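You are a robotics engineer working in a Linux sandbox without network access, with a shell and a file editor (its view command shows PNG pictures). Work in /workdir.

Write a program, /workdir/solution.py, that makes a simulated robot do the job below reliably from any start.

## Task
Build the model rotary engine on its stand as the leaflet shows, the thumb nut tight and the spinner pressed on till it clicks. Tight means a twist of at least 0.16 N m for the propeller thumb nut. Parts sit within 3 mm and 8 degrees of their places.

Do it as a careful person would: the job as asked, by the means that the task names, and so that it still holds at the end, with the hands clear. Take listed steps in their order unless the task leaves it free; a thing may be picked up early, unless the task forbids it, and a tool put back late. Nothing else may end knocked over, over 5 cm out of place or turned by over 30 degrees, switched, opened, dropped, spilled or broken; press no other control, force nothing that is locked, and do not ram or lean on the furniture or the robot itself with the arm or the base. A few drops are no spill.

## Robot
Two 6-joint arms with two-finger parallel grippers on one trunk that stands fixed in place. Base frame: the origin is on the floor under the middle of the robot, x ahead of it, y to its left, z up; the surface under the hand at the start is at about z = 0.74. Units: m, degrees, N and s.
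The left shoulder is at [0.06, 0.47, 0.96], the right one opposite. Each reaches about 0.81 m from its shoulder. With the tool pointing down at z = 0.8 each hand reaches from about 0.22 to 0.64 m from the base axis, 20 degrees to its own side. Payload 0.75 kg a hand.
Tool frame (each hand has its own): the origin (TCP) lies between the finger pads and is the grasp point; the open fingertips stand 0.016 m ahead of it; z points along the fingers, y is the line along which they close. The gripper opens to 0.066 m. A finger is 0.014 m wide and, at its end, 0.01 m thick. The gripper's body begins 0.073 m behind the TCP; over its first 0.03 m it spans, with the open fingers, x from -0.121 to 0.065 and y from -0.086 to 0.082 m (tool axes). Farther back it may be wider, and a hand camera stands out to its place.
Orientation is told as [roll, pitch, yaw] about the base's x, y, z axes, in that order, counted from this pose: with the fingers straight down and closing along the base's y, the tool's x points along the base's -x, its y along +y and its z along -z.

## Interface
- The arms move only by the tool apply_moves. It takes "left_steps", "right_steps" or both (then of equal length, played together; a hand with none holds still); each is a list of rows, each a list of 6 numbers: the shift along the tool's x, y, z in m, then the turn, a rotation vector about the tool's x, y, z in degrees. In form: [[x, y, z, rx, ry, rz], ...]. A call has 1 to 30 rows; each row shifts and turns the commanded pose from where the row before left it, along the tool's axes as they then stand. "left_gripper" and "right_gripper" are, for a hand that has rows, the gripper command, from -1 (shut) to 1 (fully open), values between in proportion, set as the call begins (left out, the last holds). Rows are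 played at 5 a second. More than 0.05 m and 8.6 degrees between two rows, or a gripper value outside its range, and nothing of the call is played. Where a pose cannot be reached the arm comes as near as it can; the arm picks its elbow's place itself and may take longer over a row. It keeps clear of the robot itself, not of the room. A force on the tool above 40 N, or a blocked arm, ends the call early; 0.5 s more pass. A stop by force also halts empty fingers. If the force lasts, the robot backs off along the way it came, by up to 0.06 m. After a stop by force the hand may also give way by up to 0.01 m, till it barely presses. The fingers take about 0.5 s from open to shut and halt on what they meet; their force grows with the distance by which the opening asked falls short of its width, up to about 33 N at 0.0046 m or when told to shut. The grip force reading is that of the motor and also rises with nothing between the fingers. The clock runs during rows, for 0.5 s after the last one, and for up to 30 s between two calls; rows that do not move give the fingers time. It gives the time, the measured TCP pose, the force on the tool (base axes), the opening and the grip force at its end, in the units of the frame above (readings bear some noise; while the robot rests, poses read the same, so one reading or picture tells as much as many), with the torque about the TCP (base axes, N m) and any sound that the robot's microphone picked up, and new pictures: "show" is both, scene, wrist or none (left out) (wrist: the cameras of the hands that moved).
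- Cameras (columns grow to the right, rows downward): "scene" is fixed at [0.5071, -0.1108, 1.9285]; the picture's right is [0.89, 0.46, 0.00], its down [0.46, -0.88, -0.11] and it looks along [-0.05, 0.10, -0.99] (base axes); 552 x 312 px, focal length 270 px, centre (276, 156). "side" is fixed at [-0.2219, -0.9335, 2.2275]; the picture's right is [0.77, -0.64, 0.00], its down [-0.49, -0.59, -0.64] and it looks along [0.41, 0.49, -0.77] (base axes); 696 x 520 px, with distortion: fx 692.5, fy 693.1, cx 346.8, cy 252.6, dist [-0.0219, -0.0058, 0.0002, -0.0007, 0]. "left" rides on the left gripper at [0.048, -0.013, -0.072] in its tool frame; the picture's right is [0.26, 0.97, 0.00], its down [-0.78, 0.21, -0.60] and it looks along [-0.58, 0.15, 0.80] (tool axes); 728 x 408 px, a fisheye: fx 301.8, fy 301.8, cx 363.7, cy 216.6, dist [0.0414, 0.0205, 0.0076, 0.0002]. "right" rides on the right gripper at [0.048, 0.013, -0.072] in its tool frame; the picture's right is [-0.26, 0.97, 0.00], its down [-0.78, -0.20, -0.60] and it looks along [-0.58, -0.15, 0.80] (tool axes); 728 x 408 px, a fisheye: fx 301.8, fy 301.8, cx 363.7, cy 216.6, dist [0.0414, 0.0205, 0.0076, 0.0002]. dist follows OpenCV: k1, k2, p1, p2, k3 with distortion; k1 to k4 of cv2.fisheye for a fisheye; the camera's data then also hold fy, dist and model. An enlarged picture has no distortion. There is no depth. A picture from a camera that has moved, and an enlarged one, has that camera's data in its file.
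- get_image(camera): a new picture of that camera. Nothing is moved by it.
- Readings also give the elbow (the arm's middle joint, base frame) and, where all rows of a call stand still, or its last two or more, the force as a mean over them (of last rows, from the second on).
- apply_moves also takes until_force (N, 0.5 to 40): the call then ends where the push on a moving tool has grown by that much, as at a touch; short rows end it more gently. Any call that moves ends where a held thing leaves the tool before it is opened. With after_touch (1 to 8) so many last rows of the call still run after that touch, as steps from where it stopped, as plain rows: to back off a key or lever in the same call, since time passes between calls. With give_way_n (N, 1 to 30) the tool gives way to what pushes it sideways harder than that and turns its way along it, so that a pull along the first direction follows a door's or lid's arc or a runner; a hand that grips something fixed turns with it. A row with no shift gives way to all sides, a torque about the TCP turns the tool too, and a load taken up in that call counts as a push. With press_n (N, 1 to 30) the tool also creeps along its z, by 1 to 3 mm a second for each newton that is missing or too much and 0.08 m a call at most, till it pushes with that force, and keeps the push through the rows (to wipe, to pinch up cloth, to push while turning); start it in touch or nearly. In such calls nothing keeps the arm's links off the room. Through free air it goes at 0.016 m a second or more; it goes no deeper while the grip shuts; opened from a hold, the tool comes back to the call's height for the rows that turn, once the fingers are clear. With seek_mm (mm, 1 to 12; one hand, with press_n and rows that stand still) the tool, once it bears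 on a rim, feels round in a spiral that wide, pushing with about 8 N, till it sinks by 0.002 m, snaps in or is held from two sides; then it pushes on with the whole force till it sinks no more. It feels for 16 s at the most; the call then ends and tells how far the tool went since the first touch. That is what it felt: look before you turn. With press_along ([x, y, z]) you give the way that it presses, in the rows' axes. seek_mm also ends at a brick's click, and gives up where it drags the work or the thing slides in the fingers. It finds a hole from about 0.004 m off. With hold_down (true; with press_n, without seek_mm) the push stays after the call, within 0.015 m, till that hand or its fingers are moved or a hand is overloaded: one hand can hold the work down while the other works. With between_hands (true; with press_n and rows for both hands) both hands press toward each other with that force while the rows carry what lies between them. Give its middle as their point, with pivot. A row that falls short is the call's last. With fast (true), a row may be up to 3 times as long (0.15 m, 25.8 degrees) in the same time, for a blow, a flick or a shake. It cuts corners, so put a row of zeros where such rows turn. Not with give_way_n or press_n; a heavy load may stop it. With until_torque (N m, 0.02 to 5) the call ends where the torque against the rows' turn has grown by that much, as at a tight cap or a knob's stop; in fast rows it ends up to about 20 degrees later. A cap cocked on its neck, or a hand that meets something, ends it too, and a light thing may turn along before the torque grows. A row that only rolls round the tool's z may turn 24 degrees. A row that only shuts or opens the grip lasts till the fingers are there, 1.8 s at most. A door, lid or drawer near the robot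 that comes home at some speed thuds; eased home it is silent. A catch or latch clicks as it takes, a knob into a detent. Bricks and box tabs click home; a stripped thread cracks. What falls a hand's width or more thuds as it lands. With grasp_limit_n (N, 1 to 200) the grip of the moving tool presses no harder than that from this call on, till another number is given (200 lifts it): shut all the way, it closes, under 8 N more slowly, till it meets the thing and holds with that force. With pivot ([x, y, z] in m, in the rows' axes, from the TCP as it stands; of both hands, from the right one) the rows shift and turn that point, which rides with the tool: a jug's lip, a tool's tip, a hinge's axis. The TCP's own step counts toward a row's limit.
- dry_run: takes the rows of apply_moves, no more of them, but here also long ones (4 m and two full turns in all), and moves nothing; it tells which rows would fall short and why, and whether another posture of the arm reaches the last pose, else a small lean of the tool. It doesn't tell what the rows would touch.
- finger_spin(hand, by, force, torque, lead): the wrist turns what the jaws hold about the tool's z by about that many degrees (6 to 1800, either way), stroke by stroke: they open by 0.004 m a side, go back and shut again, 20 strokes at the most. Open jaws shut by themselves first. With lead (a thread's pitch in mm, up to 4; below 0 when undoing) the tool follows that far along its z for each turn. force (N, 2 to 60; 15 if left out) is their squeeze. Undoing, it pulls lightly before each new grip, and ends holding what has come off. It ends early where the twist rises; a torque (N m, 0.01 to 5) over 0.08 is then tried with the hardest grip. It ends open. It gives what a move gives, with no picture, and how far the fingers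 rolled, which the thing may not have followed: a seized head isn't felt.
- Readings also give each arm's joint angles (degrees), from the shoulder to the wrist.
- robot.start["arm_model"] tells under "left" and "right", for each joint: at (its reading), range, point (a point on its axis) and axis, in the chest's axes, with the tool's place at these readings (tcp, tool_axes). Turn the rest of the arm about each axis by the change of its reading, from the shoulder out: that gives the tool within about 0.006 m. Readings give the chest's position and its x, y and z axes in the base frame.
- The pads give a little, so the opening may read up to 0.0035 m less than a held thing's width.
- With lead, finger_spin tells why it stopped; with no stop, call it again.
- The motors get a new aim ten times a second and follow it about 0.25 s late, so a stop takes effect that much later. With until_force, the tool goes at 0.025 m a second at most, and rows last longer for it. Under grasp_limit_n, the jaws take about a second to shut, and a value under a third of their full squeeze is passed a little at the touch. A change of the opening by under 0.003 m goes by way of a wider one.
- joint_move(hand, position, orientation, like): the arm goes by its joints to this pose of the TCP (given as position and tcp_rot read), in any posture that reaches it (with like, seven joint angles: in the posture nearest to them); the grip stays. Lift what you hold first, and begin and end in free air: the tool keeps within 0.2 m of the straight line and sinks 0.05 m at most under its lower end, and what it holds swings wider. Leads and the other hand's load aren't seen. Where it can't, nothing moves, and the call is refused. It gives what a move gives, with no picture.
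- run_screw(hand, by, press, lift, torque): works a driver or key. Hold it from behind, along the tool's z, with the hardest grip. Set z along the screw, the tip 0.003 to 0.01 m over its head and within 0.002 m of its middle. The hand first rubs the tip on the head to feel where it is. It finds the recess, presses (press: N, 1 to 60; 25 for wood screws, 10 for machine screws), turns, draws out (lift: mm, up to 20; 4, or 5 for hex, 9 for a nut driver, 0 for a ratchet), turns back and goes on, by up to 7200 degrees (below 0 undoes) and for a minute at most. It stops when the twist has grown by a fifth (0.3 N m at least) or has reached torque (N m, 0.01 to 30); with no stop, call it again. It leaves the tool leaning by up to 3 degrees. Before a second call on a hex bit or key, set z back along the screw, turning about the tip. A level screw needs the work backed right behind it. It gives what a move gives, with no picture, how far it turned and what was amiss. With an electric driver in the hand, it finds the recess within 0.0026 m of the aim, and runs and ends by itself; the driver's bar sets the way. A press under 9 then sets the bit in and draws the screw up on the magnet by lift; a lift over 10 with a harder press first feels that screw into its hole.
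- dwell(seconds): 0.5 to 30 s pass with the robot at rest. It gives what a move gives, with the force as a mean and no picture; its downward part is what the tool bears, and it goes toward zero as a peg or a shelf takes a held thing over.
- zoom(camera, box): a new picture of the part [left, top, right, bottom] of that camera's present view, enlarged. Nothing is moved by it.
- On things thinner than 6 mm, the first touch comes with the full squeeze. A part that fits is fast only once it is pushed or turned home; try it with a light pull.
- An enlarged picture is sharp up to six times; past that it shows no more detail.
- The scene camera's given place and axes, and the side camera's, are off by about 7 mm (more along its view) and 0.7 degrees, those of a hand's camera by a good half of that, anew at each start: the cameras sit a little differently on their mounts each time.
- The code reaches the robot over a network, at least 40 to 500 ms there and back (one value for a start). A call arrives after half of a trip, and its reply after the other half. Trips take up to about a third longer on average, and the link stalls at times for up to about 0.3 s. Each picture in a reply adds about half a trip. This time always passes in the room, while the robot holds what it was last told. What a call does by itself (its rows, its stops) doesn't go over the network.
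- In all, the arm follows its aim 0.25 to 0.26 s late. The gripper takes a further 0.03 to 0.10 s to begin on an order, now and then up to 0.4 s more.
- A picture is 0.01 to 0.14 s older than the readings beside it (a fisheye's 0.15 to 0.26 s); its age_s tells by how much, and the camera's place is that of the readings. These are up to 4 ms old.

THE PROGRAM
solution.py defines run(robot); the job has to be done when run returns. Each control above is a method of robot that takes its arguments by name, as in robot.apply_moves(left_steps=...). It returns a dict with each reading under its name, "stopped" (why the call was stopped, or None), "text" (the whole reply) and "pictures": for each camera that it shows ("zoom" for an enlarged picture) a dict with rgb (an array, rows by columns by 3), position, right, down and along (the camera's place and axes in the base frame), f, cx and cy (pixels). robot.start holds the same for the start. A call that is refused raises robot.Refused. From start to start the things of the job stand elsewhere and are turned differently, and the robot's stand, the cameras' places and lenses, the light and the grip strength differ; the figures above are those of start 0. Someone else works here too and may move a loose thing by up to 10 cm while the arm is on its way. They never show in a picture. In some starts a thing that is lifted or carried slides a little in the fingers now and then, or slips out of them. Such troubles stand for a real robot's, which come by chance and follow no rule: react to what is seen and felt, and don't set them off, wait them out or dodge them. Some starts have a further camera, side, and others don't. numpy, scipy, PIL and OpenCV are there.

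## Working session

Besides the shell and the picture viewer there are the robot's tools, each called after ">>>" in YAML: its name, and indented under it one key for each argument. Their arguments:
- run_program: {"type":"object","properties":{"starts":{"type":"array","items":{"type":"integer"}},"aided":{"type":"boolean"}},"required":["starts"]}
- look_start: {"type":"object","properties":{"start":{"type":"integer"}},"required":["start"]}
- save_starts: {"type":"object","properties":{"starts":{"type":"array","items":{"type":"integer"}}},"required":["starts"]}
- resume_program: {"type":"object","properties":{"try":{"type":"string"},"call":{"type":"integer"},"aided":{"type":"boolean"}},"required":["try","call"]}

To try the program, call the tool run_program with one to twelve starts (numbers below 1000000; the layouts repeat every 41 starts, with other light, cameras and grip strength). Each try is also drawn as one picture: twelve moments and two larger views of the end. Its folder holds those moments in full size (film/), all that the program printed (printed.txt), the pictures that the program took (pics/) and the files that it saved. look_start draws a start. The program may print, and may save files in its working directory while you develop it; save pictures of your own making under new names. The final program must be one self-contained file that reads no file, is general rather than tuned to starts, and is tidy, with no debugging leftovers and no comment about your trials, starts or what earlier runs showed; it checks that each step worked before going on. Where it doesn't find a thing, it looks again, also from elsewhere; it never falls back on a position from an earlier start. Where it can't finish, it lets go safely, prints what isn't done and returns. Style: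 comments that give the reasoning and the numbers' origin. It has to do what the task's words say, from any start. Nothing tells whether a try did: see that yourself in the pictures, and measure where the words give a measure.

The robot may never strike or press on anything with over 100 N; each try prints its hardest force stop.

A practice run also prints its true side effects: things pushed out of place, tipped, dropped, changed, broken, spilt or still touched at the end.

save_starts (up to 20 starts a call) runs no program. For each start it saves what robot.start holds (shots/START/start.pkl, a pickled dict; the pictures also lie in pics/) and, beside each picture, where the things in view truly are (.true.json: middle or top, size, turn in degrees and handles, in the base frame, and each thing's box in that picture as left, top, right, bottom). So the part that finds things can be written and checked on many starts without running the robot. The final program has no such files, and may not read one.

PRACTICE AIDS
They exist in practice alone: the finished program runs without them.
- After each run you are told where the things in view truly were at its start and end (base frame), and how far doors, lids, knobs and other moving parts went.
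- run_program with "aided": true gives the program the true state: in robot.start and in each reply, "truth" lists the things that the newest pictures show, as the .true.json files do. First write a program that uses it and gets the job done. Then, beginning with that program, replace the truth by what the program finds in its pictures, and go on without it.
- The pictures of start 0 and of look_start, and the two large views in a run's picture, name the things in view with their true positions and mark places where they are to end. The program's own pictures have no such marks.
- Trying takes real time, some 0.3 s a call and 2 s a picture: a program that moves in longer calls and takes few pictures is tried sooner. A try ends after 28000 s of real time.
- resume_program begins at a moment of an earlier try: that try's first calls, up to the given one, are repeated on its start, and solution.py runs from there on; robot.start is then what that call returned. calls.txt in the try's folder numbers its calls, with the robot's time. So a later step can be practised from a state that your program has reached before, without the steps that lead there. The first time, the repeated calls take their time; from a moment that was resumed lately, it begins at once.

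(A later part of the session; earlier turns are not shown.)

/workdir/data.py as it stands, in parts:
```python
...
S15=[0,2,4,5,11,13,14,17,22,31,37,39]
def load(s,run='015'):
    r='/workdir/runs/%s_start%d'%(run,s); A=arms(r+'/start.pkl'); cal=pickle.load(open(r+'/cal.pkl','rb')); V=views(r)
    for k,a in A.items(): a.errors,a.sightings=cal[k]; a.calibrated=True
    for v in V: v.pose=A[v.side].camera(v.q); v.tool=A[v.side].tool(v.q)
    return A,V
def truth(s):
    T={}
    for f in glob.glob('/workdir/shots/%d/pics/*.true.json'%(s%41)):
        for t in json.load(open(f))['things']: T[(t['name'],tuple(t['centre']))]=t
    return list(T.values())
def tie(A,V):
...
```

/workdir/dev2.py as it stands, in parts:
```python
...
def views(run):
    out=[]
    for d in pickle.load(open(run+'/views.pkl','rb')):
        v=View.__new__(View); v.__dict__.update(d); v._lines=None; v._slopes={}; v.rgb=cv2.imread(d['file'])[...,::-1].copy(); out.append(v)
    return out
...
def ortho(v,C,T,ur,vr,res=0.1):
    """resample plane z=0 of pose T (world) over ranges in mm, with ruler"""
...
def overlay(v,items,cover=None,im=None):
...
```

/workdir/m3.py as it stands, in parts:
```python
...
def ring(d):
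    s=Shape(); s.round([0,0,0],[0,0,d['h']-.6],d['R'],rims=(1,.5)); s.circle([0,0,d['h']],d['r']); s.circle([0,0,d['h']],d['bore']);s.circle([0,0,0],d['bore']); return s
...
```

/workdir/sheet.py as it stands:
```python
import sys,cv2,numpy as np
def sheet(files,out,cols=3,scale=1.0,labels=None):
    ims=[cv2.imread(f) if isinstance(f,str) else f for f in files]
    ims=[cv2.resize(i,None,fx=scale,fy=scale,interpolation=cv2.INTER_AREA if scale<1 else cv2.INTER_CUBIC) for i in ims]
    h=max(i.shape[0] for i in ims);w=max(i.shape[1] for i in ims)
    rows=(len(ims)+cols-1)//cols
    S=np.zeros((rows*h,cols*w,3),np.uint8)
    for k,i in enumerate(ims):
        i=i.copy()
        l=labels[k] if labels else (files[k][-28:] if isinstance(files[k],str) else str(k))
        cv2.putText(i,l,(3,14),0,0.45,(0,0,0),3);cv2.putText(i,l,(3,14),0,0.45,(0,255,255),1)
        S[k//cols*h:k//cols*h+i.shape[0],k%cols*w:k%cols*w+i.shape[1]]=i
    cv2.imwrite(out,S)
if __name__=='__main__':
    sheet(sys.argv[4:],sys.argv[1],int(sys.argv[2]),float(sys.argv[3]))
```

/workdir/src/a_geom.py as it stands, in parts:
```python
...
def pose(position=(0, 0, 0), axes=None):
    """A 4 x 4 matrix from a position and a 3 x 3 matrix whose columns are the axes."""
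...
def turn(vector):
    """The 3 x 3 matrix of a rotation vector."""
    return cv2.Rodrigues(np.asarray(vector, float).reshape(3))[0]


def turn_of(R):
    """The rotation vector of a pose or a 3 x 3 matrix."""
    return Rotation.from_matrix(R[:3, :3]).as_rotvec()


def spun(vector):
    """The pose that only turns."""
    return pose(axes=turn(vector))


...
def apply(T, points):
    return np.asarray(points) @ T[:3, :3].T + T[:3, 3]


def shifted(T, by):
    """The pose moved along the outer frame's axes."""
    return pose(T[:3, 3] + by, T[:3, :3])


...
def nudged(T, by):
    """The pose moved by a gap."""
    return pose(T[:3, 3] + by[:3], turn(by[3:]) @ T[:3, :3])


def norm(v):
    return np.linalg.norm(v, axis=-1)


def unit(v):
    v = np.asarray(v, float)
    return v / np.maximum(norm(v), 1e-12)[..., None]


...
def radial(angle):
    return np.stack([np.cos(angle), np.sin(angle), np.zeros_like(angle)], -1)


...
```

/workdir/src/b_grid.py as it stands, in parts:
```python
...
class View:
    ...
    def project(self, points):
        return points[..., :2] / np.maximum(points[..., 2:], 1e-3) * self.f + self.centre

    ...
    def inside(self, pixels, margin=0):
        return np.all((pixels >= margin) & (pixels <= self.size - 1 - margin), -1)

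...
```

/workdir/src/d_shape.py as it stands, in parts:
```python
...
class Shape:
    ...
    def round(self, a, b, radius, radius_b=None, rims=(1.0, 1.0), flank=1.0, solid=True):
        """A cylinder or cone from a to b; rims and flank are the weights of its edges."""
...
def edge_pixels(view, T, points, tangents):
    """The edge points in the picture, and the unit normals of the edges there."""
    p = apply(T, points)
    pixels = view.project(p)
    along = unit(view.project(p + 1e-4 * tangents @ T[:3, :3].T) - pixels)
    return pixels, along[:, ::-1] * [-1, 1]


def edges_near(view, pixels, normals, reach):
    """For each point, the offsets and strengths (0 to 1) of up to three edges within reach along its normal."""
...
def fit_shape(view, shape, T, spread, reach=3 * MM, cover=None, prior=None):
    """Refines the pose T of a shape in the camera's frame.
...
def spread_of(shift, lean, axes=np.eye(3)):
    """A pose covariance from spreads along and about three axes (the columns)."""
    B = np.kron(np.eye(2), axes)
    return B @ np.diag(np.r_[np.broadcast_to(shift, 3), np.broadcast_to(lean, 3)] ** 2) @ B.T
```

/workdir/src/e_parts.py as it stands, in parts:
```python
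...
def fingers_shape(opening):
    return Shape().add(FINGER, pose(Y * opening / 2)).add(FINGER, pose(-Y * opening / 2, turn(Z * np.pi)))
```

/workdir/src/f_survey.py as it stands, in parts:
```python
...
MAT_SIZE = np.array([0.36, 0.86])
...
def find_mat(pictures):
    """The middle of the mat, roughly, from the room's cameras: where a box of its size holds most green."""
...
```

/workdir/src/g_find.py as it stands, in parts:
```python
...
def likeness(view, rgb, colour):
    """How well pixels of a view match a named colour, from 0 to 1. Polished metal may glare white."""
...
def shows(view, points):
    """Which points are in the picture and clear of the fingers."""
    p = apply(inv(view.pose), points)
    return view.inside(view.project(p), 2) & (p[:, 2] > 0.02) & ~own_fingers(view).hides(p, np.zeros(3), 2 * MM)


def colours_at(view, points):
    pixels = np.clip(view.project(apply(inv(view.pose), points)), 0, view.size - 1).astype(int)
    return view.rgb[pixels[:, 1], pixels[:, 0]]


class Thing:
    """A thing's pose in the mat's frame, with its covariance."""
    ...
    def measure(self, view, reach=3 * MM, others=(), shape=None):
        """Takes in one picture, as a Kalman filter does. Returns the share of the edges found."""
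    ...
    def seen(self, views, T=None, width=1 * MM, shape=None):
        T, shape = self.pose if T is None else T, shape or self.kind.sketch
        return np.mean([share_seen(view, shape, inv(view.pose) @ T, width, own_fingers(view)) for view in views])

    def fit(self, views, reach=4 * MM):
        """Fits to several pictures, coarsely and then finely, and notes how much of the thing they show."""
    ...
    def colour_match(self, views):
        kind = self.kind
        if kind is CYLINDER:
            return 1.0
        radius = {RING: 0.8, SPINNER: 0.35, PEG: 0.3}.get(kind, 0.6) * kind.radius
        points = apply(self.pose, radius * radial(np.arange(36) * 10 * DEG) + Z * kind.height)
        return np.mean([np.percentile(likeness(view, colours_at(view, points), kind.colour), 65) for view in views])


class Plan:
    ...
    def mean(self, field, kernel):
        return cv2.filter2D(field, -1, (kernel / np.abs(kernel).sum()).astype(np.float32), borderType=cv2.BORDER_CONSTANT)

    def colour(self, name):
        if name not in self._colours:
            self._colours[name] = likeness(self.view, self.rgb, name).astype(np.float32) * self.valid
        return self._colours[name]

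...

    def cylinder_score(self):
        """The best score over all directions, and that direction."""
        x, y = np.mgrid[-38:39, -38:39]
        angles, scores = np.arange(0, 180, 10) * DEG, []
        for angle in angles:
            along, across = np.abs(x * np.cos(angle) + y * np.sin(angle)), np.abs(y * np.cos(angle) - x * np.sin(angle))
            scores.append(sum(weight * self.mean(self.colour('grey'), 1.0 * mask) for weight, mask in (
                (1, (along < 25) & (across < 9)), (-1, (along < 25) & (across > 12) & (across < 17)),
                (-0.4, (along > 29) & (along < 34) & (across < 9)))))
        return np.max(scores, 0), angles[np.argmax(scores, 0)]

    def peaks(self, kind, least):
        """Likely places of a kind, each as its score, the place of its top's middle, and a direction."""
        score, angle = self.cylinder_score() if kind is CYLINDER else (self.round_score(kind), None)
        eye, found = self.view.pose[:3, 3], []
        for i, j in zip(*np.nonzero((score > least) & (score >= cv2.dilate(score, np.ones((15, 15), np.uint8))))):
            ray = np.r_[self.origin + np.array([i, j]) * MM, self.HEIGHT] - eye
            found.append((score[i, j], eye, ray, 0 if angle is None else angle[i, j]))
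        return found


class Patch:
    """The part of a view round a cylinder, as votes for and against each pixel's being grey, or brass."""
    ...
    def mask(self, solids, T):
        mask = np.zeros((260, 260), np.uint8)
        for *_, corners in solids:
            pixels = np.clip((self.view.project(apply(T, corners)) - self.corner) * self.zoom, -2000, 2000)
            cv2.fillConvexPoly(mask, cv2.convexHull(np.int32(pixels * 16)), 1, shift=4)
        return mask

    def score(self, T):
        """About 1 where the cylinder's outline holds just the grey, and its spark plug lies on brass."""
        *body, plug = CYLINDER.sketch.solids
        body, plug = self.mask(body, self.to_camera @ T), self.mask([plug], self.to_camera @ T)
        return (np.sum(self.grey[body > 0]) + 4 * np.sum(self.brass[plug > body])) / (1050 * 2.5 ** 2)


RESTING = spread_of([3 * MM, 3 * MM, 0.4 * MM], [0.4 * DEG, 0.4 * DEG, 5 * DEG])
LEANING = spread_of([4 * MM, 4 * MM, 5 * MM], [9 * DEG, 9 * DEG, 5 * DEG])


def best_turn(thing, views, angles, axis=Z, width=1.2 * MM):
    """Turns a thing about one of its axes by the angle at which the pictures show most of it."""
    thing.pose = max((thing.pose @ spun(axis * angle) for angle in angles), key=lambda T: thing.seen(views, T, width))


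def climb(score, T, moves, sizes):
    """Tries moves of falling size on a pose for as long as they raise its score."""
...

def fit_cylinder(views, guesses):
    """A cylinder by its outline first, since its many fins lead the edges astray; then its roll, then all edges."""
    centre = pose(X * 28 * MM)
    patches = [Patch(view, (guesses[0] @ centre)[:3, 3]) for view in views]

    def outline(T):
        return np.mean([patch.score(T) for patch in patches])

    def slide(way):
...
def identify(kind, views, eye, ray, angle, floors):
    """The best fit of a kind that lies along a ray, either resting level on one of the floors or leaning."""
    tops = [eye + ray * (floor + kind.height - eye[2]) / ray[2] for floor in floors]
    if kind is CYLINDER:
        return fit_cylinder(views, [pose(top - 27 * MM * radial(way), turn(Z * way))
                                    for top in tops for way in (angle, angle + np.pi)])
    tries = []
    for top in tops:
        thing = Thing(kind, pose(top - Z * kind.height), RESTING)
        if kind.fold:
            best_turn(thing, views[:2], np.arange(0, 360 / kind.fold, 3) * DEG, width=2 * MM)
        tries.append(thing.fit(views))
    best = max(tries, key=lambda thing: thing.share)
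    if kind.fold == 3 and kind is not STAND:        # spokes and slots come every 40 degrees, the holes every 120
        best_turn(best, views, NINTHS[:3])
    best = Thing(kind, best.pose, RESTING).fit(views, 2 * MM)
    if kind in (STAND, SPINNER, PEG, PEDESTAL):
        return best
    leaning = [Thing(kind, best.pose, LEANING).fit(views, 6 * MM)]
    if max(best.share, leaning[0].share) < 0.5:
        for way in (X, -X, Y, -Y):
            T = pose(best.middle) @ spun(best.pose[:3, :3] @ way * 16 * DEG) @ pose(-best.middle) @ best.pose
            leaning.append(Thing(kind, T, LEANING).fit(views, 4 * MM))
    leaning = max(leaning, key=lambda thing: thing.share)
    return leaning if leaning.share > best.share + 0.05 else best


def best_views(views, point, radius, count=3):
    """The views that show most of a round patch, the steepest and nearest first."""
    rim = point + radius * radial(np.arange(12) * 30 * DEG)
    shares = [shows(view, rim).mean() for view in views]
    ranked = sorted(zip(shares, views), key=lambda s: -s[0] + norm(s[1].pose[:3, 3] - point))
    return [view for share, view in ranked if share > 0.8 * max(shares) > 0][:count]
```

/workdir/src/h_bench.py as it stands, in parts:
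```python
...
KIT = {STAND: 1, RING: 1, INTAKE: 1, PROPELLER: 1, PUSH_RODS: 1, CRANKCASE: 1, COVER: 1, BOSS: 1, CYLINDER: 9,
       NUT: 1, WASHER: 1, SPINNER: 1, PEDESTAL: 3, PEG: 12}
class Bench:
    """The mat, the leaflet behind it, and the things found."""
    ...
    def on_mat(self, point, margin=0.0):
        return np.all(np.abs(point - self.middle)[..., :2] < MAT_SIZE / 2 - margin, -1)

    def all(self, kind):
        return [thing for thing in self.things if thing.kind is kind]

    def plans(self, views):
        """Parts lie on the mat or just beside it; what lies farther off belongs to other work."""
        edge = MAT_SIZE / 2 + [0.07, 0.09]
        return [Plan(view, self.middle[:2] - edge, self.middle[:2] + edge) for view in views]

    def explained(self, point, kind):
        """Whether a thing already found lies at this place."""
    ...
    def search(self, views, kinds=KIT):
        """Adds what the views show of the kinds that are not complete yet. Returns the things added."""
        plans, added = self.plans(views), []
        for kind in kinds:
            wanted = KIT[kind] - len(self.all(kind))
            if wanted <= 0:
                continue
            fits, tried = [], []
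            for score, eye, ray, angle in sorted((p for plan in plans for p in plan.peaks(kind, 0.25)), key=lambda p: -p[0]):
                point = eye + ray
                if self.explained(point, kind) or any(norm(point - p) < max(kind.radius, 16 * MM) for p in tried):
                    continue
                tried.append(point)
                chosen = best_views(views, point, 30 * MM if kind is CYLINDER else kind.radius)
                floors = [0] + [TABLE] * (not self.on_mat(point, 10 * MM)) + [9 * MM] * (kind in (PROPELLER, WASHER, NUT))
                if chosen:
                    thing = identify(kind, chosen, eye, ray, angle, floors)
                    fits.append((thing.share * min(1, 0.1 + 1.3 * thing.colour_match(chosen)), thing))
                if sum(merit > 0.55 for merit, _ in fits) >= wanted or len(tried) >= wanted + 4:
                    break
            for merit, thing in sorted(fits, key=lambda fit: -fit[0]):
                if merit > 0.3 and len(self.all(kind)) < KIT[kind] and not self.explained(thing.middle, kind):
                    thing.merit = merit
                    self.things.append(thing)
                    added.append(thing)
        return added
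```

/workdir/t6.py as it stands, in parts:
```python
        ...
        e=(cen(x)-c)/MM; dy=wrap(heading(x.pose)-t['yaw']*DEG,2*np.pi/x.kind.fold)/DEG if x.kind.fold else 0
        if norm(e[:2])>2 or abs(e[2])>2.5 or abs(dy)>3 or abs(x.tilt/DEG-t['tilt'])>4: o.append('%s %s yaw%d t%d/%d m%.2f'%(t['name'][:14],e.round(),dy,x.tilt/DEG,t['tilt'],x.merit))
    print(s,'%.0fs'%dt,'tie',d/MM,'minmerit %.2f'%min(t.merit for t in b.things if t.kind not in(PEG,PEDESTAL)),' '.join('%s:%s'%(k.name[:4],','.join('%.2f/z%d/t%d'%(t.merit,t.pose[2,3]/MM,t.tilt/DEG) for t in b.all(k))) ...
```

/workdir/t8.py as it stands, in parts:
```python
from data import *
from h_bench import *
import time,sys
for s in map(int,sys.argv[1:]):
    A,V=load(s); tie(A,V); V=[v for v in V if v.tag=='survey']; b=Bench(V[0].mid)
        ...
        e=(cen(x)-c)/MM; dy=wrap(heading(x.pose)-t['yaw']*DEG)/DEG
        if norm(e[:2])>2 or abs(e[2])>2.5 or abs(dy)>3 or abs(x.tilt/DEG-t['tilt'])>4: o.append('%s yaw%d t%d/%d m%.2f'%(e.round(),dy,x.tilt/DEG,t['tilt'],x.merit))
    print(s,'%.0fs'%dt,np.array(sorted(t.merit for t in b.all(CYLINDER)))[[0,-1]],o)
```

```bash
cd /workdir && python3 - <<'E'
p='src/g_find.py'; s=open(p).read()
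old=s[s.index("    def cylinder_score"):s.index("    def peaks")]
new='''    def cylinder_score(self):
        """The best score over all directions, and that direction; worked out at half the resolution."""
        x, y = 2 * np.mgrid[-18:19, -18:19]
        grey = cv2.resize(self.colour('grey'), None, fx=0.5, fy=0.5, interpolation=cv2.INTER_AREA)
        angles, scores = np.arange(0, 180, 10) * DEG, []
        for angle in angles:
            along, across = np.abs(x * np.cos(angle) + y * np.sin(angle)), np.abs(y * np.cos(angle) - x * np.sin(angle))
            scores.append(2.4 * self.mean(grey, sum(weight * mask / mask.sum() for weight, mask in (
                (1, (along < 25) & (across < 9)), (-1, (along < 25) & (across > 12) & (across < 17)),
                (-0.4, (along > 29) & (along < 34) & (across < 9))))))
        size = self.valid.shape[::-1]
        return (cv2.resize(np.max(scores, 0), size, interpolation=cv2.INTER_CUBIC),
                cv2.resize(angles[np.argmax(scores, 0)], size, interpolation=cv2.INTER_NEAREST))

'''
s=s.replace(old,new)
old=s[s.index("def fit_cylinder"):s.index("    tries = []\n    for top in tops")]
new='''def fit_cylinder(views, guesses, exact=False):
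    """A cylinder by its outline, since its many fins lead the edges astray.

    exact, for close views from two sides, goes on to its lean, its roll, and then all its edges.
    """
    centre = pose(X * 28 * MM)
    patches = [Patch(view, (guesses[0] @ centre)[:3, 3]) for view in views]

    def outline(T):
        return np.mean([patch.score(T) for patch in patches])

    def slide(way):
        return lambda T, by: shifted(T, way(T) * by * MM)

    def swing(axis):
        return lambda T, by: nudged(T @ centre, np.r_[0, 0, 0, axis(T) * by * 2 * DEG]) @ inv(centre)

    def across(T):
        return unit(np.cross(Z, T[:3, 0]))

    level = [slide(lambda T: T[:3, 0]), slide(across), swing(lambda T: Z)]
    T = max((climb(outline, T, level, (3, 1)) for T in guesses), key=lambda fit: fit[0])[1]
    thing = Thing(CYLINDER, T, LEANING)
    if exact:
        _, T = climb(outline, T, level + [slide(lambda T: unit(T[:3, 3] - views[0].pose[:3, 3])), swing(across)], (3, 1.5, 0.7))
        T = pose(T[:3, 3], np.column_stack([T[:3, 0], across(T), np.cross(T[:3, 0], across(T))]))
        rolls = [T @ spun(X * angle) for angle in np.arange(-135, 136, 7.5) * DEG]
        thing.pose = max(rolls, key=lambda T: 3 * outline(T) + thing.seen(views, T, 1 * MM, CYLINDER_ENDS))
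        for shape, reach in ((CYLINDER_ENDS, 2 * MM), (CYLINDER.shape, 1 * MM)):
            thing.spread = spread_of(1.5 * MM, [5 * DEG, 3 * DEG, 2 * DEG], thing.pose[:3, :3])
            for view in views:
                thing.measure(view, reach, shape=shape)
    thing.share = max(patch.score(thing.pose) for patch in patches)
    return thing


def identify(kind, views, eye, ray, angle, floors):
    """The best fit of a kind that lies along a ray, either resting level on one of the floors or leaning."""
    tops = [eye + ray * (floor + kind.height - eye[2]) / ray[2] for floor in floors]
    if kind is CYLINDER:
        return fit_cylinder(views, [pose(top - 27 * MM * radial(way), turn(Z * way))
                                    for top in tops for way in (angle, angle + np.pi)])
'''
s=s.replace(old,new)
open(p,'w').write(s)
p='src/h_bench.py'; s=open(p).read()
s=s.replace("""                    fits.append((thing.share * min(1, 0.1 + 1.3 * thing.colour_match(chosen)), thing))
""","""                    fits.append((thing.share * (score if kind is CYLINDER else thing.colour_match(chosen)), thing))
""")
open(p,'w').write(s)
p='src/g_find.py'; s=open(p).read()
s=s.replace("""        if kind is CYLINDER:
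            return 1.0
""","")
s=s.replace("""        return np.mean([np.percentile(likeness(view, colours_at(view, points), kind.colour), 65) for view in views])
""","""        match = np.mean([np.percentile(likeness(view, colours_at(view, points), kind.colour), 65) for view in views])
        return min(1.0, 0.1 + 1.3 * match)
""")
open(p,'w').write(s)
E
sed -i "s/if norm(e\[:2\])>2 or abs(e\[2\])>2.5 or abs(dy)>3 or abs(x.tilt\/DEG-t\['tilt'\])>4/if norm(e[:2])>3 or abs(e[2])>4 or abs(dy)>4/" t8.py
(python3 t8.py 0 2 4 5 11 13 > v/o1.txt 2>&1 & python3 t8.py 14 17 22 31 37 39 > v/o2.txt 2>&1; wait; cat v/o1.txt v/o2.txt)
```

```text
0 3s [0.57 0.79] []
2 3s [0.59 0.97] ['MISS t122']
4 3s [0.59 0.81] ['MISS t13']
5 3s [0.64 0.83] ['[-1. -2.  6.] yaw-2 t0/122 m0.70']
11 4s [0.65 0.77] ['[ 1. -3.  6.] yaw0 t0/122 m0.67', '[3. 0. 5.] yaw0 t0/90 m0.65', 'MISS t0']
13 3s [0.61 0.8 ] ['[-3. -3.  5.] yaw0 t0/90 m0.62', 'MISS t45']
14 4s [0.54 0.74] ['MISS t45', 'MISS t0']
17 3s [0.58 0.75] ['[ 2.  1. -8.] yaw2 t0/0 m0.63']
22 4s [0.54 0.82] ['[-2.  3. -8.] yaw-1 t0/0 m0.75', '[ 1. -0. -5.] yaw0 t0/20 m0.54', '[-1. -2. -8.] yaw-2 t0/0 m0.60']
31 3s [0.61 0.85] ['MISS t0']
37 3s [0.57 0.85] ['[-0.  1. -8.] yaw0 t0/0 m0.66', '[-1. -2.  5.] yaw0 t0/17 m0.58']
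39 2s [0.6  0.74] ['[ 0. -4.  5.] yaw0 t0/90 m0.63']
```

```bash
cd /workdir && cat > t9.py <<'E'
from data import *
from h_bench import *
ims=[];lab=[]
for s in (2,4,11,13,14,31):
    A,V=load(s); tie(A,V); V=[v for v in V if v.tag=='survey']; b=Bench(V[0].mid)
    K={k.name:k for k in KIT}
    for n,T,S,m in pickle.load(open('v/things%d.pkl'%s,'rb')):
        if K[n] not in (CYLINDER,PEG,PEDESTAL): t=Thing(K[n],T,S); t.merit=m; b.things.append(t)
    Tt=truth(s); ring=[t for t in Tt if t['name']=='mounting ring'][0]; off=b.all(RING)[0].middle-ring['centre']
    C=np.array([t['centre'] for t in Tt if 'cyl' in t['name']])+off
    for t in b.search(V,[CYLINDER]):
        if norm(C-t.middle).min()>0.015:
            v=best_views(V,t.middle,0.03)[0]; ims.append(ortho(v,v.pose,t.pose,(-25,75),(-30,30),0.4)); lab.append('%d m%.2f %s'%(s,t.merit,(t.middle-b.middle).round(2)))
sheet(ims,'v/a.png',4,1,lab)
E
python3 t9.py
```

```text
(no output)
```

View /workdir/v/a.png

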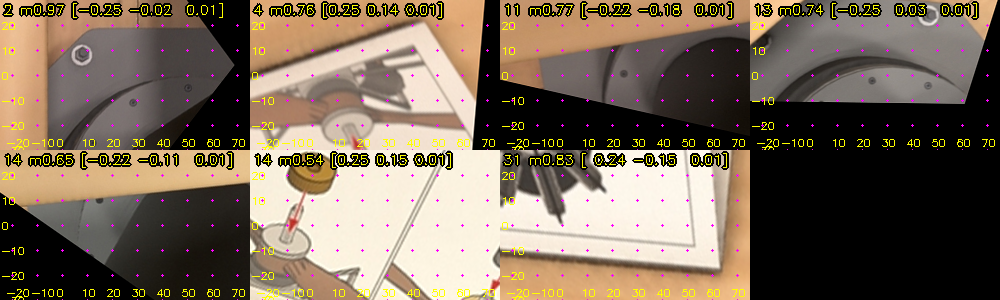

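```bash
cd /workdir && python3 - <<'E'
p='src/g_find.py'; s=open(p).read()
s=s.replace("""        return (np.sum(self.grey[body > 0]) + 4 * np.sum(self.brass[plug > body])) / (1050 * 2.5 ** 2)
""","""        return (np.sum(self.grey[body > 0]) + 4 * np.sum(self.brass[plug > body])) / (1050 * 2.5 ** 2)

    def merit(self, T):
        \"\"\"From 0 to 1: grey inside the outline and not round it, and brass at the plug.\"\"\"
        *body, plug = CYLINDER.sketch.solids
        body, plug = self.mask(body, self.to_camera @ T), self.mask([plug], self.to_camera @ T)
        near, far = (cv2.dilate(body, np.ones((n, n), np.uint8)) for n in (7, 25))
        if not body.any():
            return 0.0
        brass = np.sum(self.brass[cv2.dilate(plug, np.ones((5, 5), np.uint8)) > 0]) / 100
        return (self.grey[body > 0].mean() - self.grey[far > near].mean()) / 2 * np.clip(0.5 + brass, 0, 1)
""")
s=s.replace("thing.share = max(patch.score(thing.pose) for patch in patches)","thing.share = max(patch.merit(thing.pose) for patch in patches)")
open(p,'w').write(s)
p='src/h_bench.py'; s=open(p).read()
s=s.replace("thing.share * (score if kind is CYLINDER else thing.colour_match(chosen))","thing.share * (1 if kind is CYLINDER else thing.colour_match(chosen))")
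s=s.replace("edge = MAT_SIZE / 2 + [0.07, 0.09]","edge = MAT_SIZE / 2 + 0.09")
s=s.replace("                if self.explained(point, kind) or any(","                if not self.on_mat(point, -0.055) or self.explained(point, kind) or any(")
open(p,'w').write(s)
E
sed -i "s/abs(e\[2\])>4 or/abs(e[2])>10 or/" t8.py
(python3 t8.py 0 2 4 5 11 13 > v/o1.txt 2>&1 & python3 t8.py 14 17 22 31 37 39 > v/o2.txt 2>&1; wait; cat v/o1.txt v/o2.txt)
python3 - <<'E'
import sys; sys.path.insert(0,'/workdir')
from data import *
for s in range(40):
    Tt=truth(s); st=pickle.load(open('/workdir/shots/%d/start.pkl'%s,'rb')); m=find_mat([st['pictures'][k] for k in('scene','side') if k in st['pictures']])
    d=np.array([np.array(t['centre'])[:2]-m[:2] for t in Tt]); print(s,(d.min(0)*1000+[180,430]).round().astype(int),(d.max(0)*1000-[180,430]).round().astype(int),end=' | ')
E
```

```text
0 4s [0.74 0.83] []
2 4s [0.65 0.81] []
4 4s [0.66 0.83] ['MISS t13']
5 3s [0.77 0.83] []
11 3s [0.71 0.8 ] ['[3. 0. 5.] yaw0 t0/90 m0.71']
13 4s [0.42 0.82] ['[-3. -3.  5.] yaw0 t0/90 m0.78', '[-1. -1.  2.] yaw180 t0/45 m0.42']
14 4s [0.72 0.82] []
17 3s [0.78 0.82] []
22 3s [0.73 0.85] ['[-2.  3. -8.] yaw-1 t0/0 m0.85']
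31 3s [0.76 0.84] []
37 3s [0.75 0.85] []
39 3s [0.71 0.84] ['[ 0. -4.  5.] yaw0 t0/90 m0.78']
0 [13 10] [0 1] | 1 [28 58] [ -3 -11] | 2 [-2 37] [-14  26] | 3 [-2 24] [-11  43] | 4 [28 18] [13 32] | 5 [27 33] [-33  43] | 6 [27 10] [-27  32] | 7 [-2 84] [-24  28] | 8 [39 41] [-15  38] | 9 [23 28] [-73  43] | 10 [20 31] [-55  16] | 11 [-24  46] [-5 30] | 12 [-28  61] [-6 26] | 13 [ 5 28] [-5 38] | 14 [ 21 -13] [-34  28] | 15 [16 48] [-33  20] | 16 [20 98] [-10  17] | 17 [  6 -13] [-12  -9] | 18 [ 2 55] [-32  33] | 19 [14 52] [-21 -20] | 20 [35 18] [-10  34] | 21 [ 8 21] [-22  17] | 22 [ -6 118] [-13  26] | 23 [18 -2] [ -5 -74] | 24 [20 26] [-18  26] | 25 [ 5 66] [-42  33] | 26 [16 19] [-15  18] | 27 [26 70] [11 41] | 28 [10 52] [-6 17] | 29 [39 82] [-30  13] | 30 [-9 57] [-70  32] | 31 [ 17 -12] [-37  20] | 32 [42 21] [-24  35] | 33 [20 35] [-22  18] | 34 [ 3 60] [-41  35] | 35 [ 11 108] [-4  4] | 36 [14 43] [-10  32] | 37 [18 17] [-13  31] | 38 [14 31] [-27  21] | 39 [38  9] [ 0 33] | 
```

```bash
cd /workdir && cat > t9.py <<'E'
from data import *
from h_bench import *
ims=[];lab=[]
for s,name,tl in ((4,'cyl',13),(13,'cyl',45),(22,'wooden',None),(39,'wooden',None),(5,'wooden',None),(0,'boss',None)):
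    A,V=load(s); tie(A,V); V=[v for v in V if v.tag=='survey']; b=Bench(V[0].mid)
    th=pickle.load(open('v/things%d.pkl'%s,'rb')); Tt=truth(s)
    off=[apply(t[1],Z*0.006) for t in th if t[0]=='mounting ring'][0]-[t for t in Tt if t['name']=='mounting ring'][0]['centre']
    t=[t for t in Tt if name in t['name'] and (tl is None or int(t['tilt'])==tl)][0]; c=np.array(t['centre'])+off
    w=150 if name=='wooden' else 70
    for v in (best_views(V,c,0.03)*2)[:2]:
        ims.append(ortho(v,v.pose,pose(c,turn(Z*t['yaw']*DEG)),(-w,w),(-w//2,w//2),w/180)); lab.append('%d t%d z%d'%(s,t['tilt'],c[2]/MM))
sheet(ims,'v/a.png',4,1,lab)
E
python3 t9.py
```

```text
(no output)
```

View /workdir/v/a.png

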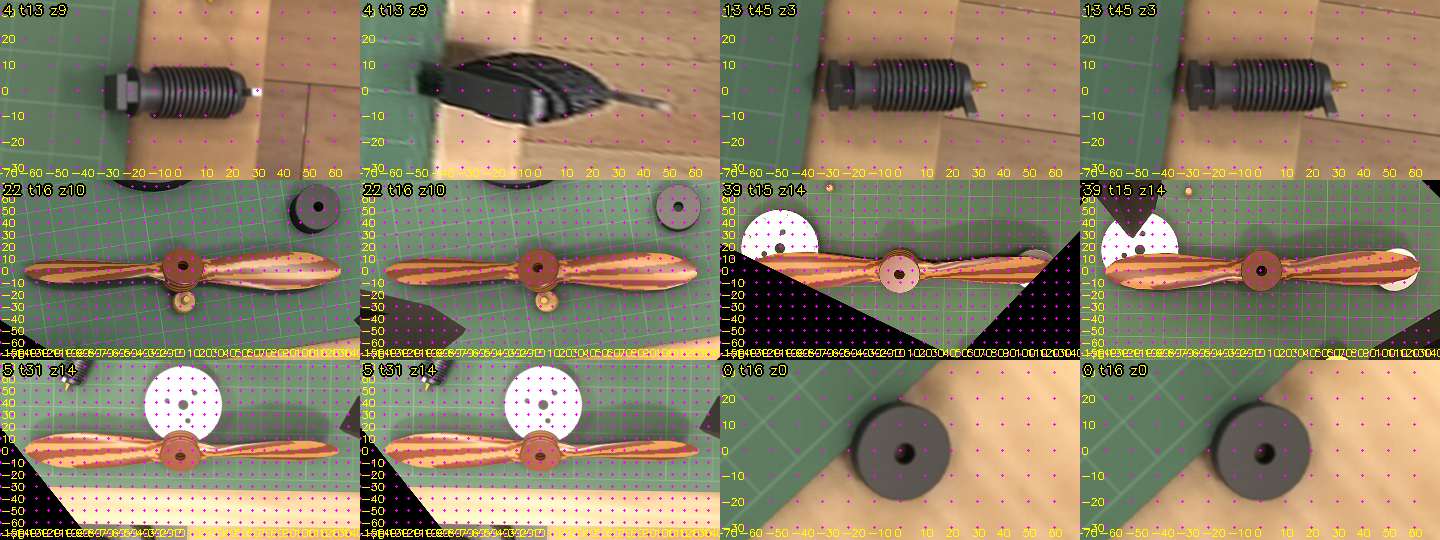

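```bash
cd /workdir && python3 - <<'E'
p='src/g_find.py'; s=open(p).read()
s=s.replace("np.clip(0.5 + brass, 0, 1)","np.clip(0.75 + brass, 0, 1)")
s=s.replace("    shares = [shows(view, rim).mean() for view in views]\n","    shares = [shows(view, rim).mean() * (unit(view.pose[:3, 3] - point)[2] > 0.55) for view in views]\n")
open(p,'w').write(s)
E
cat > t10.py <<'E'
from data import *
from h_bench import *
ims=[]
for s in S15:
    A,V=load(s)
    for v in V:
        if v.tag!='fingers': continue
        T=inv(v.pose)@v.tool; out=[]
        sh=fingers_shape(v.opening)
        T2,H,share=fit_shape(v,sh,T,spread_of([2*MM,2*MM,1.5*MM],0.7*DEG,T[:3,:3]),3*MM)
        d=inv(T)@T2; print(s,v.side,'%.1f'%(v.opening/MM),d[:3,3]/MM,turn_of(d)/DEG,'%.2f'%share,A[v.side].errors[12:15]/MM)
        if s in(0,2): ims.append(overlay(v,[(sh,T),(sh,T2)]))
sheet(ims,'v/a.png',2,0.8)
E
python3 t10.py; sed -i "s/if norm(e\[:2\])>2 or abs(e\[2\])>2.5 or abs(dy)>3 or abs(x.tilt\/DEG-t\['tilt'\])>4/if norm(e[:2])>3 or abs(dy)>4 or x.kind is not CYLINDER and (abs(e[2])>3 or abs(x.tilt\/DEG-t['tilt'])>4)/" t6.py; (python3 t6.py 0 2 4 5 11 13 > v/o1.txt 2>&1 & python3 t6.py 14 17 22 31 37 39 > v/o2.txt 2>&1; wait; cat v/o1.txt v/o2.txt)
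```

```text
0 right 36.1 [ 2.76  0.02 -1.76] [-0.32  0.73 -1.2 ] 0.58 [ 2.64 -1.02 -0.23]
0 left 36.0 [ 2.68  0.26 -3.05] [0.33 0.87 1.63] 0.65 [ 3.38 -3.72 -4.98]
2 right 35.9 [ 3.06 -0.37 -2.5 ] [-0.36  0.81 -0.74] 0.59 [-5.84 -1.15  6.02]
2 left 35.8 [ 3.73  0.01 -2.13] [0.29 0.78 0.67] 0.57 [ 1.08  2.   -0.77]
4 right 36.0 [ 3.04 -0.09 -1.96] [-0.26  0.83 -0.95] 0.56 [-0.08 -3.87 -4.38]
4 left 36.0 [ 3.02  0.02 -2.59] [0.21 0.67 0.81] 0.56 [ 0.71  0.53 -3.  ]
5 right 36.0 [ 2.6  -0.04 -1.16] [-0.25  0.9  -0.57] 0.55 [ 0.05 -4.03 -0.73]
5 left 35.8 [ 3.04  0.12 -2.44] [0.15 0.79 1.16] 0.58 [ 3.21 -0.85 -2.82]
11 right 36.0 [ 2.86 -0.12 -1.41] [-0.26  0.77 -0.88] 0.54 [-4.51 -0.57  0.45]
11 left 36.0 [ 3.24 -0.32 -2.76] [-0.19  0.97  0.11] 0.52 [-9.57  2.    9.28]
13 right 36.0 [ 2.73 -0.08 -1.82] [-0.16  0.87 -0.71] 0.52 [-0.06 -2.49  0.25]
13 left 36.3 [ 2.59 -0.03 -0.8 ] [0.3  0.86 0.78] 0.57 [1.13 3.91 0.08]
14 right 35.8 [ 3.    0.05 -1.7 ] [-0.42  0.73 -1.04] 0.55 [-0.11 -3.93  1.22]
14 left 36.1 [ 3.11  0.43 -1.53] [0.4  0.84 0.95] 0.60 [ 2.87 -0.36  0.48]
17 right 36.1 [ 3.14 -0.42 -2.07] [-0.52  0.8  -0.87] 0.59 [ 3.77 -1.11 -4.3 ]
17 left 35.8 [ 3.5  -0.24 -2.59] [0.62 1.09 0.97] 0.63 [ 4.64 -1.95 -2.68]
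22 right 36.0 [ 3.02 -0.14 -3.85] [-0.47  0.86 -1.21] 0.63 [ 1.36  2.2  -5.7 ]
22 left 36.2 [ 2.57 -0.02  1.15] [-0.17  1.14 -0.06] 0.73 [-4.62  4.21  6.09]
31 right 36.1 [ 2.67  0.12 -2.81] [-0.33  0.84 -1.46] 0.65 [0.29 2.05 0.29]
31 left 36.1 [ 2.78  0.14 -0.81] [0.43 0.82 0.85] 0.60 [ 6.16 -0.14 -5.11]
37 right 36.1 [ 2.29  0.18 -1.85] [-0.46  0.84 -1.22] 0.69 [ 2.06  4.45 -3.13]
37 left 36.0 [ 2.88  0.4  -0.6 ] [0.39 1.04 1.6 ] 0.66 [ 3.71 -5.18  2.89]
39 right 35.9 [ 3.42 -0.03 -2.21] [-0.46  0.8  -0.84] 0.58 [ 2.84 -2.6  -7.13]
39 left 36.2 [ 3.19  0.46 -1.68] [0.35 0.89 0.82] 0.60 [-0.11 -2.27  6.99]
0 34s tie [0.22 0.25 0.12] minmerit 0.31 thum:0.31/z-2/t5 wash:0.86/z8/t0 spin:0.36/z0/t0 0 4 
    ['propeller boss [-1.  1.  5.] yaw0 t0/16 m0.64']
2 33s tie [ 0.23  0.21 -0.15] minmerit 0.35 thum:0.67/z5/t0 wash:0.88/z8/t0 spin:0.35/z0/t0 1 4 
    []
4 39s tie [-0.12  0.4   0.21] minmerit 0.49 thum:0.68/z1/t0 wash:0.89/z0/t0 spin:0.49/z0/t0 1 4 
    []
5 41s tie [0.19 0.27 0.41] minmerit 0.46 thum:0.49/z1/t0 wash:0.78/z8/t0 spin:0.49/z0/t0 1 3 
    ['wooden propell [-6.  0. -7.] yaw-4 t0/31 m0.46']
11 32s tie [0.11 0.57 0.43] minmerit 0.48 thum:0.65/z0/t0 wash:0.89/z8/t0 spin:0.48/z-8/t0 1 6 
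    ['finned cylinde [3. 0. 5.] yaw0 t0/90 m0.71']
13 30s tie [-0.01  0.26 -0.1 ] minmerit 0.57 thum:0.89/z0/t0 wash:0.89/z0/t0 spin: 1 6 
    ['finned cylinde [-3. -3.  5.] yaw0 t0/90 m0.78', 'finned cylinde [-1. -1.  2.] yaw180 t0/45 m0.61']
14 31s tie [0.38 0.11 0.28] minmerit 0.45 thum:0.62/z0/t0 wash:0.89/z0/t0 spin:0.45/z0/t0 0 5 
    []
17 33s tie [-0.23  0.32 -0.05] minmerit 0.62 thum:0.62/z1/t0 wash:0.86/z8/t0 spin: 1 3 
    []
22 48s tie [ 0.05 -0.18  0.19] minmerit 0.48 thum:0.69/z0/t0 wash:0.87/z8/t0 spin:0.48/z0/t0 1 4 
    ['finned cylinde [-2.  3. -8.] yaw-1 t0/0 m0.85', 'MISS wooden propeller t16']
31 33s tie [-0.13  0.41  0.26] minmerit 0.37 thum:0.75/z1/t0 wash:0.88/z8/t0 spin:0.37/z0/t0 1 3 
    ['propeller boss [-1.  2.  3.] yaw0 t0/21 m0.54']
37 33s tie [-0.04  0.28  0.34] minmerit 0.45 thum:0.92/z-15/t12 wash:0.84/z8/t0 spin:0.45/z0/t0 0 2 
    []
39 37s tie [ 0.38 -0.22  0.36] minmerit 0.36 thum:0.71/z5/t0 wash:0.36/z2/t13 spin:0.36/z0/t0 1 3 
    ['finned cylinde [ 0. -4.  5.] yaw0 t0/90 m0.78', 'propeller boss [ 0. -1. -2.] yaw0 t9/0 m0.87', 'wooden propell [-1.  0.  1.] yaw-1 t0/15 m0.41']
```

View /workdir/v/a.png

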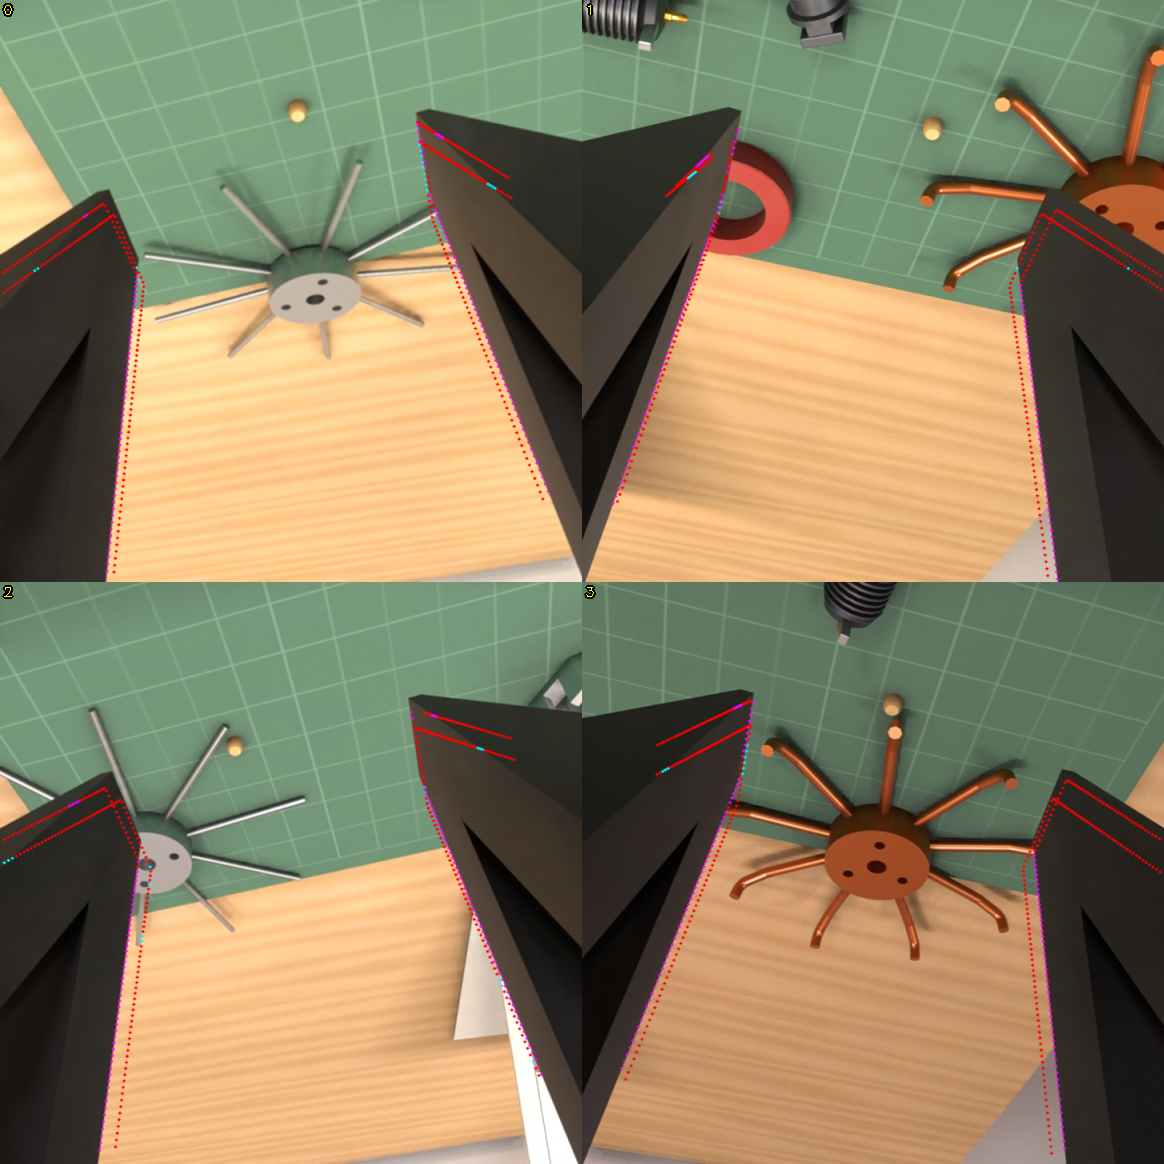

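```bash
cd /workdir && cat > m7.py <<'E'
from data import *
from scipy.optimize import least_squares
D=[]
for s in S15:
    A,V=load(s)
    for side in A:
        D+=[v for v in V if v.side==side and v.tag=='fingers']+[v for v in V if v.side==side and v.tag=='survey'][:1]
a=A['left']; print('tcp off axis',np.cross(a.home[:3,:3].T@(a.home[:3,3]-a.points[5]),a.home[:3,:3].T@a.axes[5])/MM, a.axes.round(2).tolist(), (a.limits/DEG).round().tolist(), a.points.round(3).tolist())
def segs(p):
    xf,xn,z,y0,t,fx,fy,ox,oy=p
    return [([xf,y0,z],[xn,y0,z]),([xf,y0,z],[fx,fy,-19.3]),([xn-0.5,y0+t,z],[ox,oy,-19.3]),([xn,y0,z],[xn-.5,y0+t,z])]
def pts(p,v):
    P=[];Tn=[]
    for sg in(1,-1):
        for k,(a,b) in enumerate(segs(p)):
            a,b=[np.array(c)*MM*[1,sg,1]+Y*sg*v.opening/2 for c in(a,b)]; f=np.linspace(.15,.85,3 if k==3 else 10)[:,None]*(0.6 if k in(1,2) else 1)
            P.append(a+(b-a)*f); Tn.append(np.tile(unit(b-a),(len(f),1)))
    return np.concatenate(P),np.concatenate(Tn)
p=np.array([-3,8,14,0,2.3,-14,3.4,16,17.7])
for reach in(25,15,10,8):
    F=[]
    for v in D:
        T=inv(v.pose)@v.tool; px,n=edge_pixels(v,T,*pts(p,v)); off,st=edges_near(v,px,n,reach); ok=v.inside(px,5)&(st[:,0]>0.6); F.append((T,px+n*off[:,:1],n,ok))
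    def res(p): return np.concatenate([(np.sum((v.project(apply(T,pts(p,v)[0]))-px)*n,1)/v.f*100)[ok] for v,(T,px,n,ok) in zip(D,F)]+[(p[[5,7]]-[-14,16])*0.1])
    r=least_squares(res,p,loss='soft_l1',f_scale=0.3); p=r.x; print(p,np.median(np.abs(r.fun)),len(r.fun))
print([ (sum(f[3]), round(float(np.mean(np.abs(np.sum((v.project(apply(f[0],pts(p,v)[0]))-f[1])*f[2],1)/v.f*100)[f[3]])),2) if f[3].any() else 0) for v,f in zip(D,F)])
E
python3 m7.py
```

```text
tcp off axis [-0.06 -0.2   0.  ] [[0.0, 0.0, -1.0], [0.68, 0.73, 0.0], [0.68, 0.73, 0.0], [-0.72, 0.67, 0.2], [0.68, 0.73, -0.0], [0.01, -0.01, 1.0]] [[-175.0, 175.0], [-104.0, 70.0], [2.0, 178.0], [-175.0, 175.0], [-105.0, 126.0], [-175.0, 175.0]] [[0.06, 0.47, 0.912], [0.06, 0.47, 0.96], [0.17, 0.368, 1.227], [0.313, 0.234, 1.186], [0.385, 0.167, 1.166], [0.384, 0.168, 1.061]]
[ -2.06   8.5   16.34   0.08   1.99 -15.8    4.16  15.26  17.73] 0.20590671791314838 2927
[ -1.96   8.49  16.4    0.06   2.22 -14.81   3.65  15.56  16.93] 0.19154831048146273 2925
[ -1.92   8.47  16.36   0.05   2.35 -14.55   3.51  15.7   16.54] 0.19166253200956251 2948
[ -1.93   8.47  16.34   0.05   2.38 -14.55   3.52  15.6   16.72] 0.18798216086702146 2939
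[(np.int64(60), 0.19), (np.int64(65), 0.19), (np.int64(62), 0.24), (np.int64(62), 0.27), (np.int64(62), 0.21), (np.int64(59), 0.31), (np.int64(61), 0.24), (np.int64(61), 0.32), (np.int64(60), 0.2), (np.int64(59), 0.38), (np.int64(62), 0.12), (np.int64(62), 0.13), (np.int64(61), 0.11), (np.int64(61), 0.24), (np.int64(62), 0.24), (np.int64(60), 0.28), (np.int64(58), 0.28), (np.int64(54), 0.38), (np.int64(62), 0.06), (np.int64(61), 0.08), (np.int64(61), 0.27), (np.int64(60), 0.25), (np.int64(60), 0.12), (np.int64(61), 0.15), (np.int64(62), 0.2), (np.int64(62), 0.23), (np.int64(61), 0.23), (np.int64(61), 0.22), (np.int64(62), 0.27), (np.int64(65), 0.24), (np.int64(61), 0.22), (np.int64(62), 0.29), (np.int64(59), 0.24), (np.int64(57), 0.28), (np.int64(63), 0.1), (np.int64(66), 0.12), (np.int64(61), 0.11), (np.int64(65), 0.1), (np.int64(62), 0.26), (np.int64(65), 0.3), (np.int64(59), 0.3), (np.int64(64), 0.42), (np.int64(52), 0.26), (np.int64(64), 0.31), (np.int64(61), 0.33), (np.int64(61), 0.35), (np.int64(63), 0.15), (np.int64(63), 0.18)]
```

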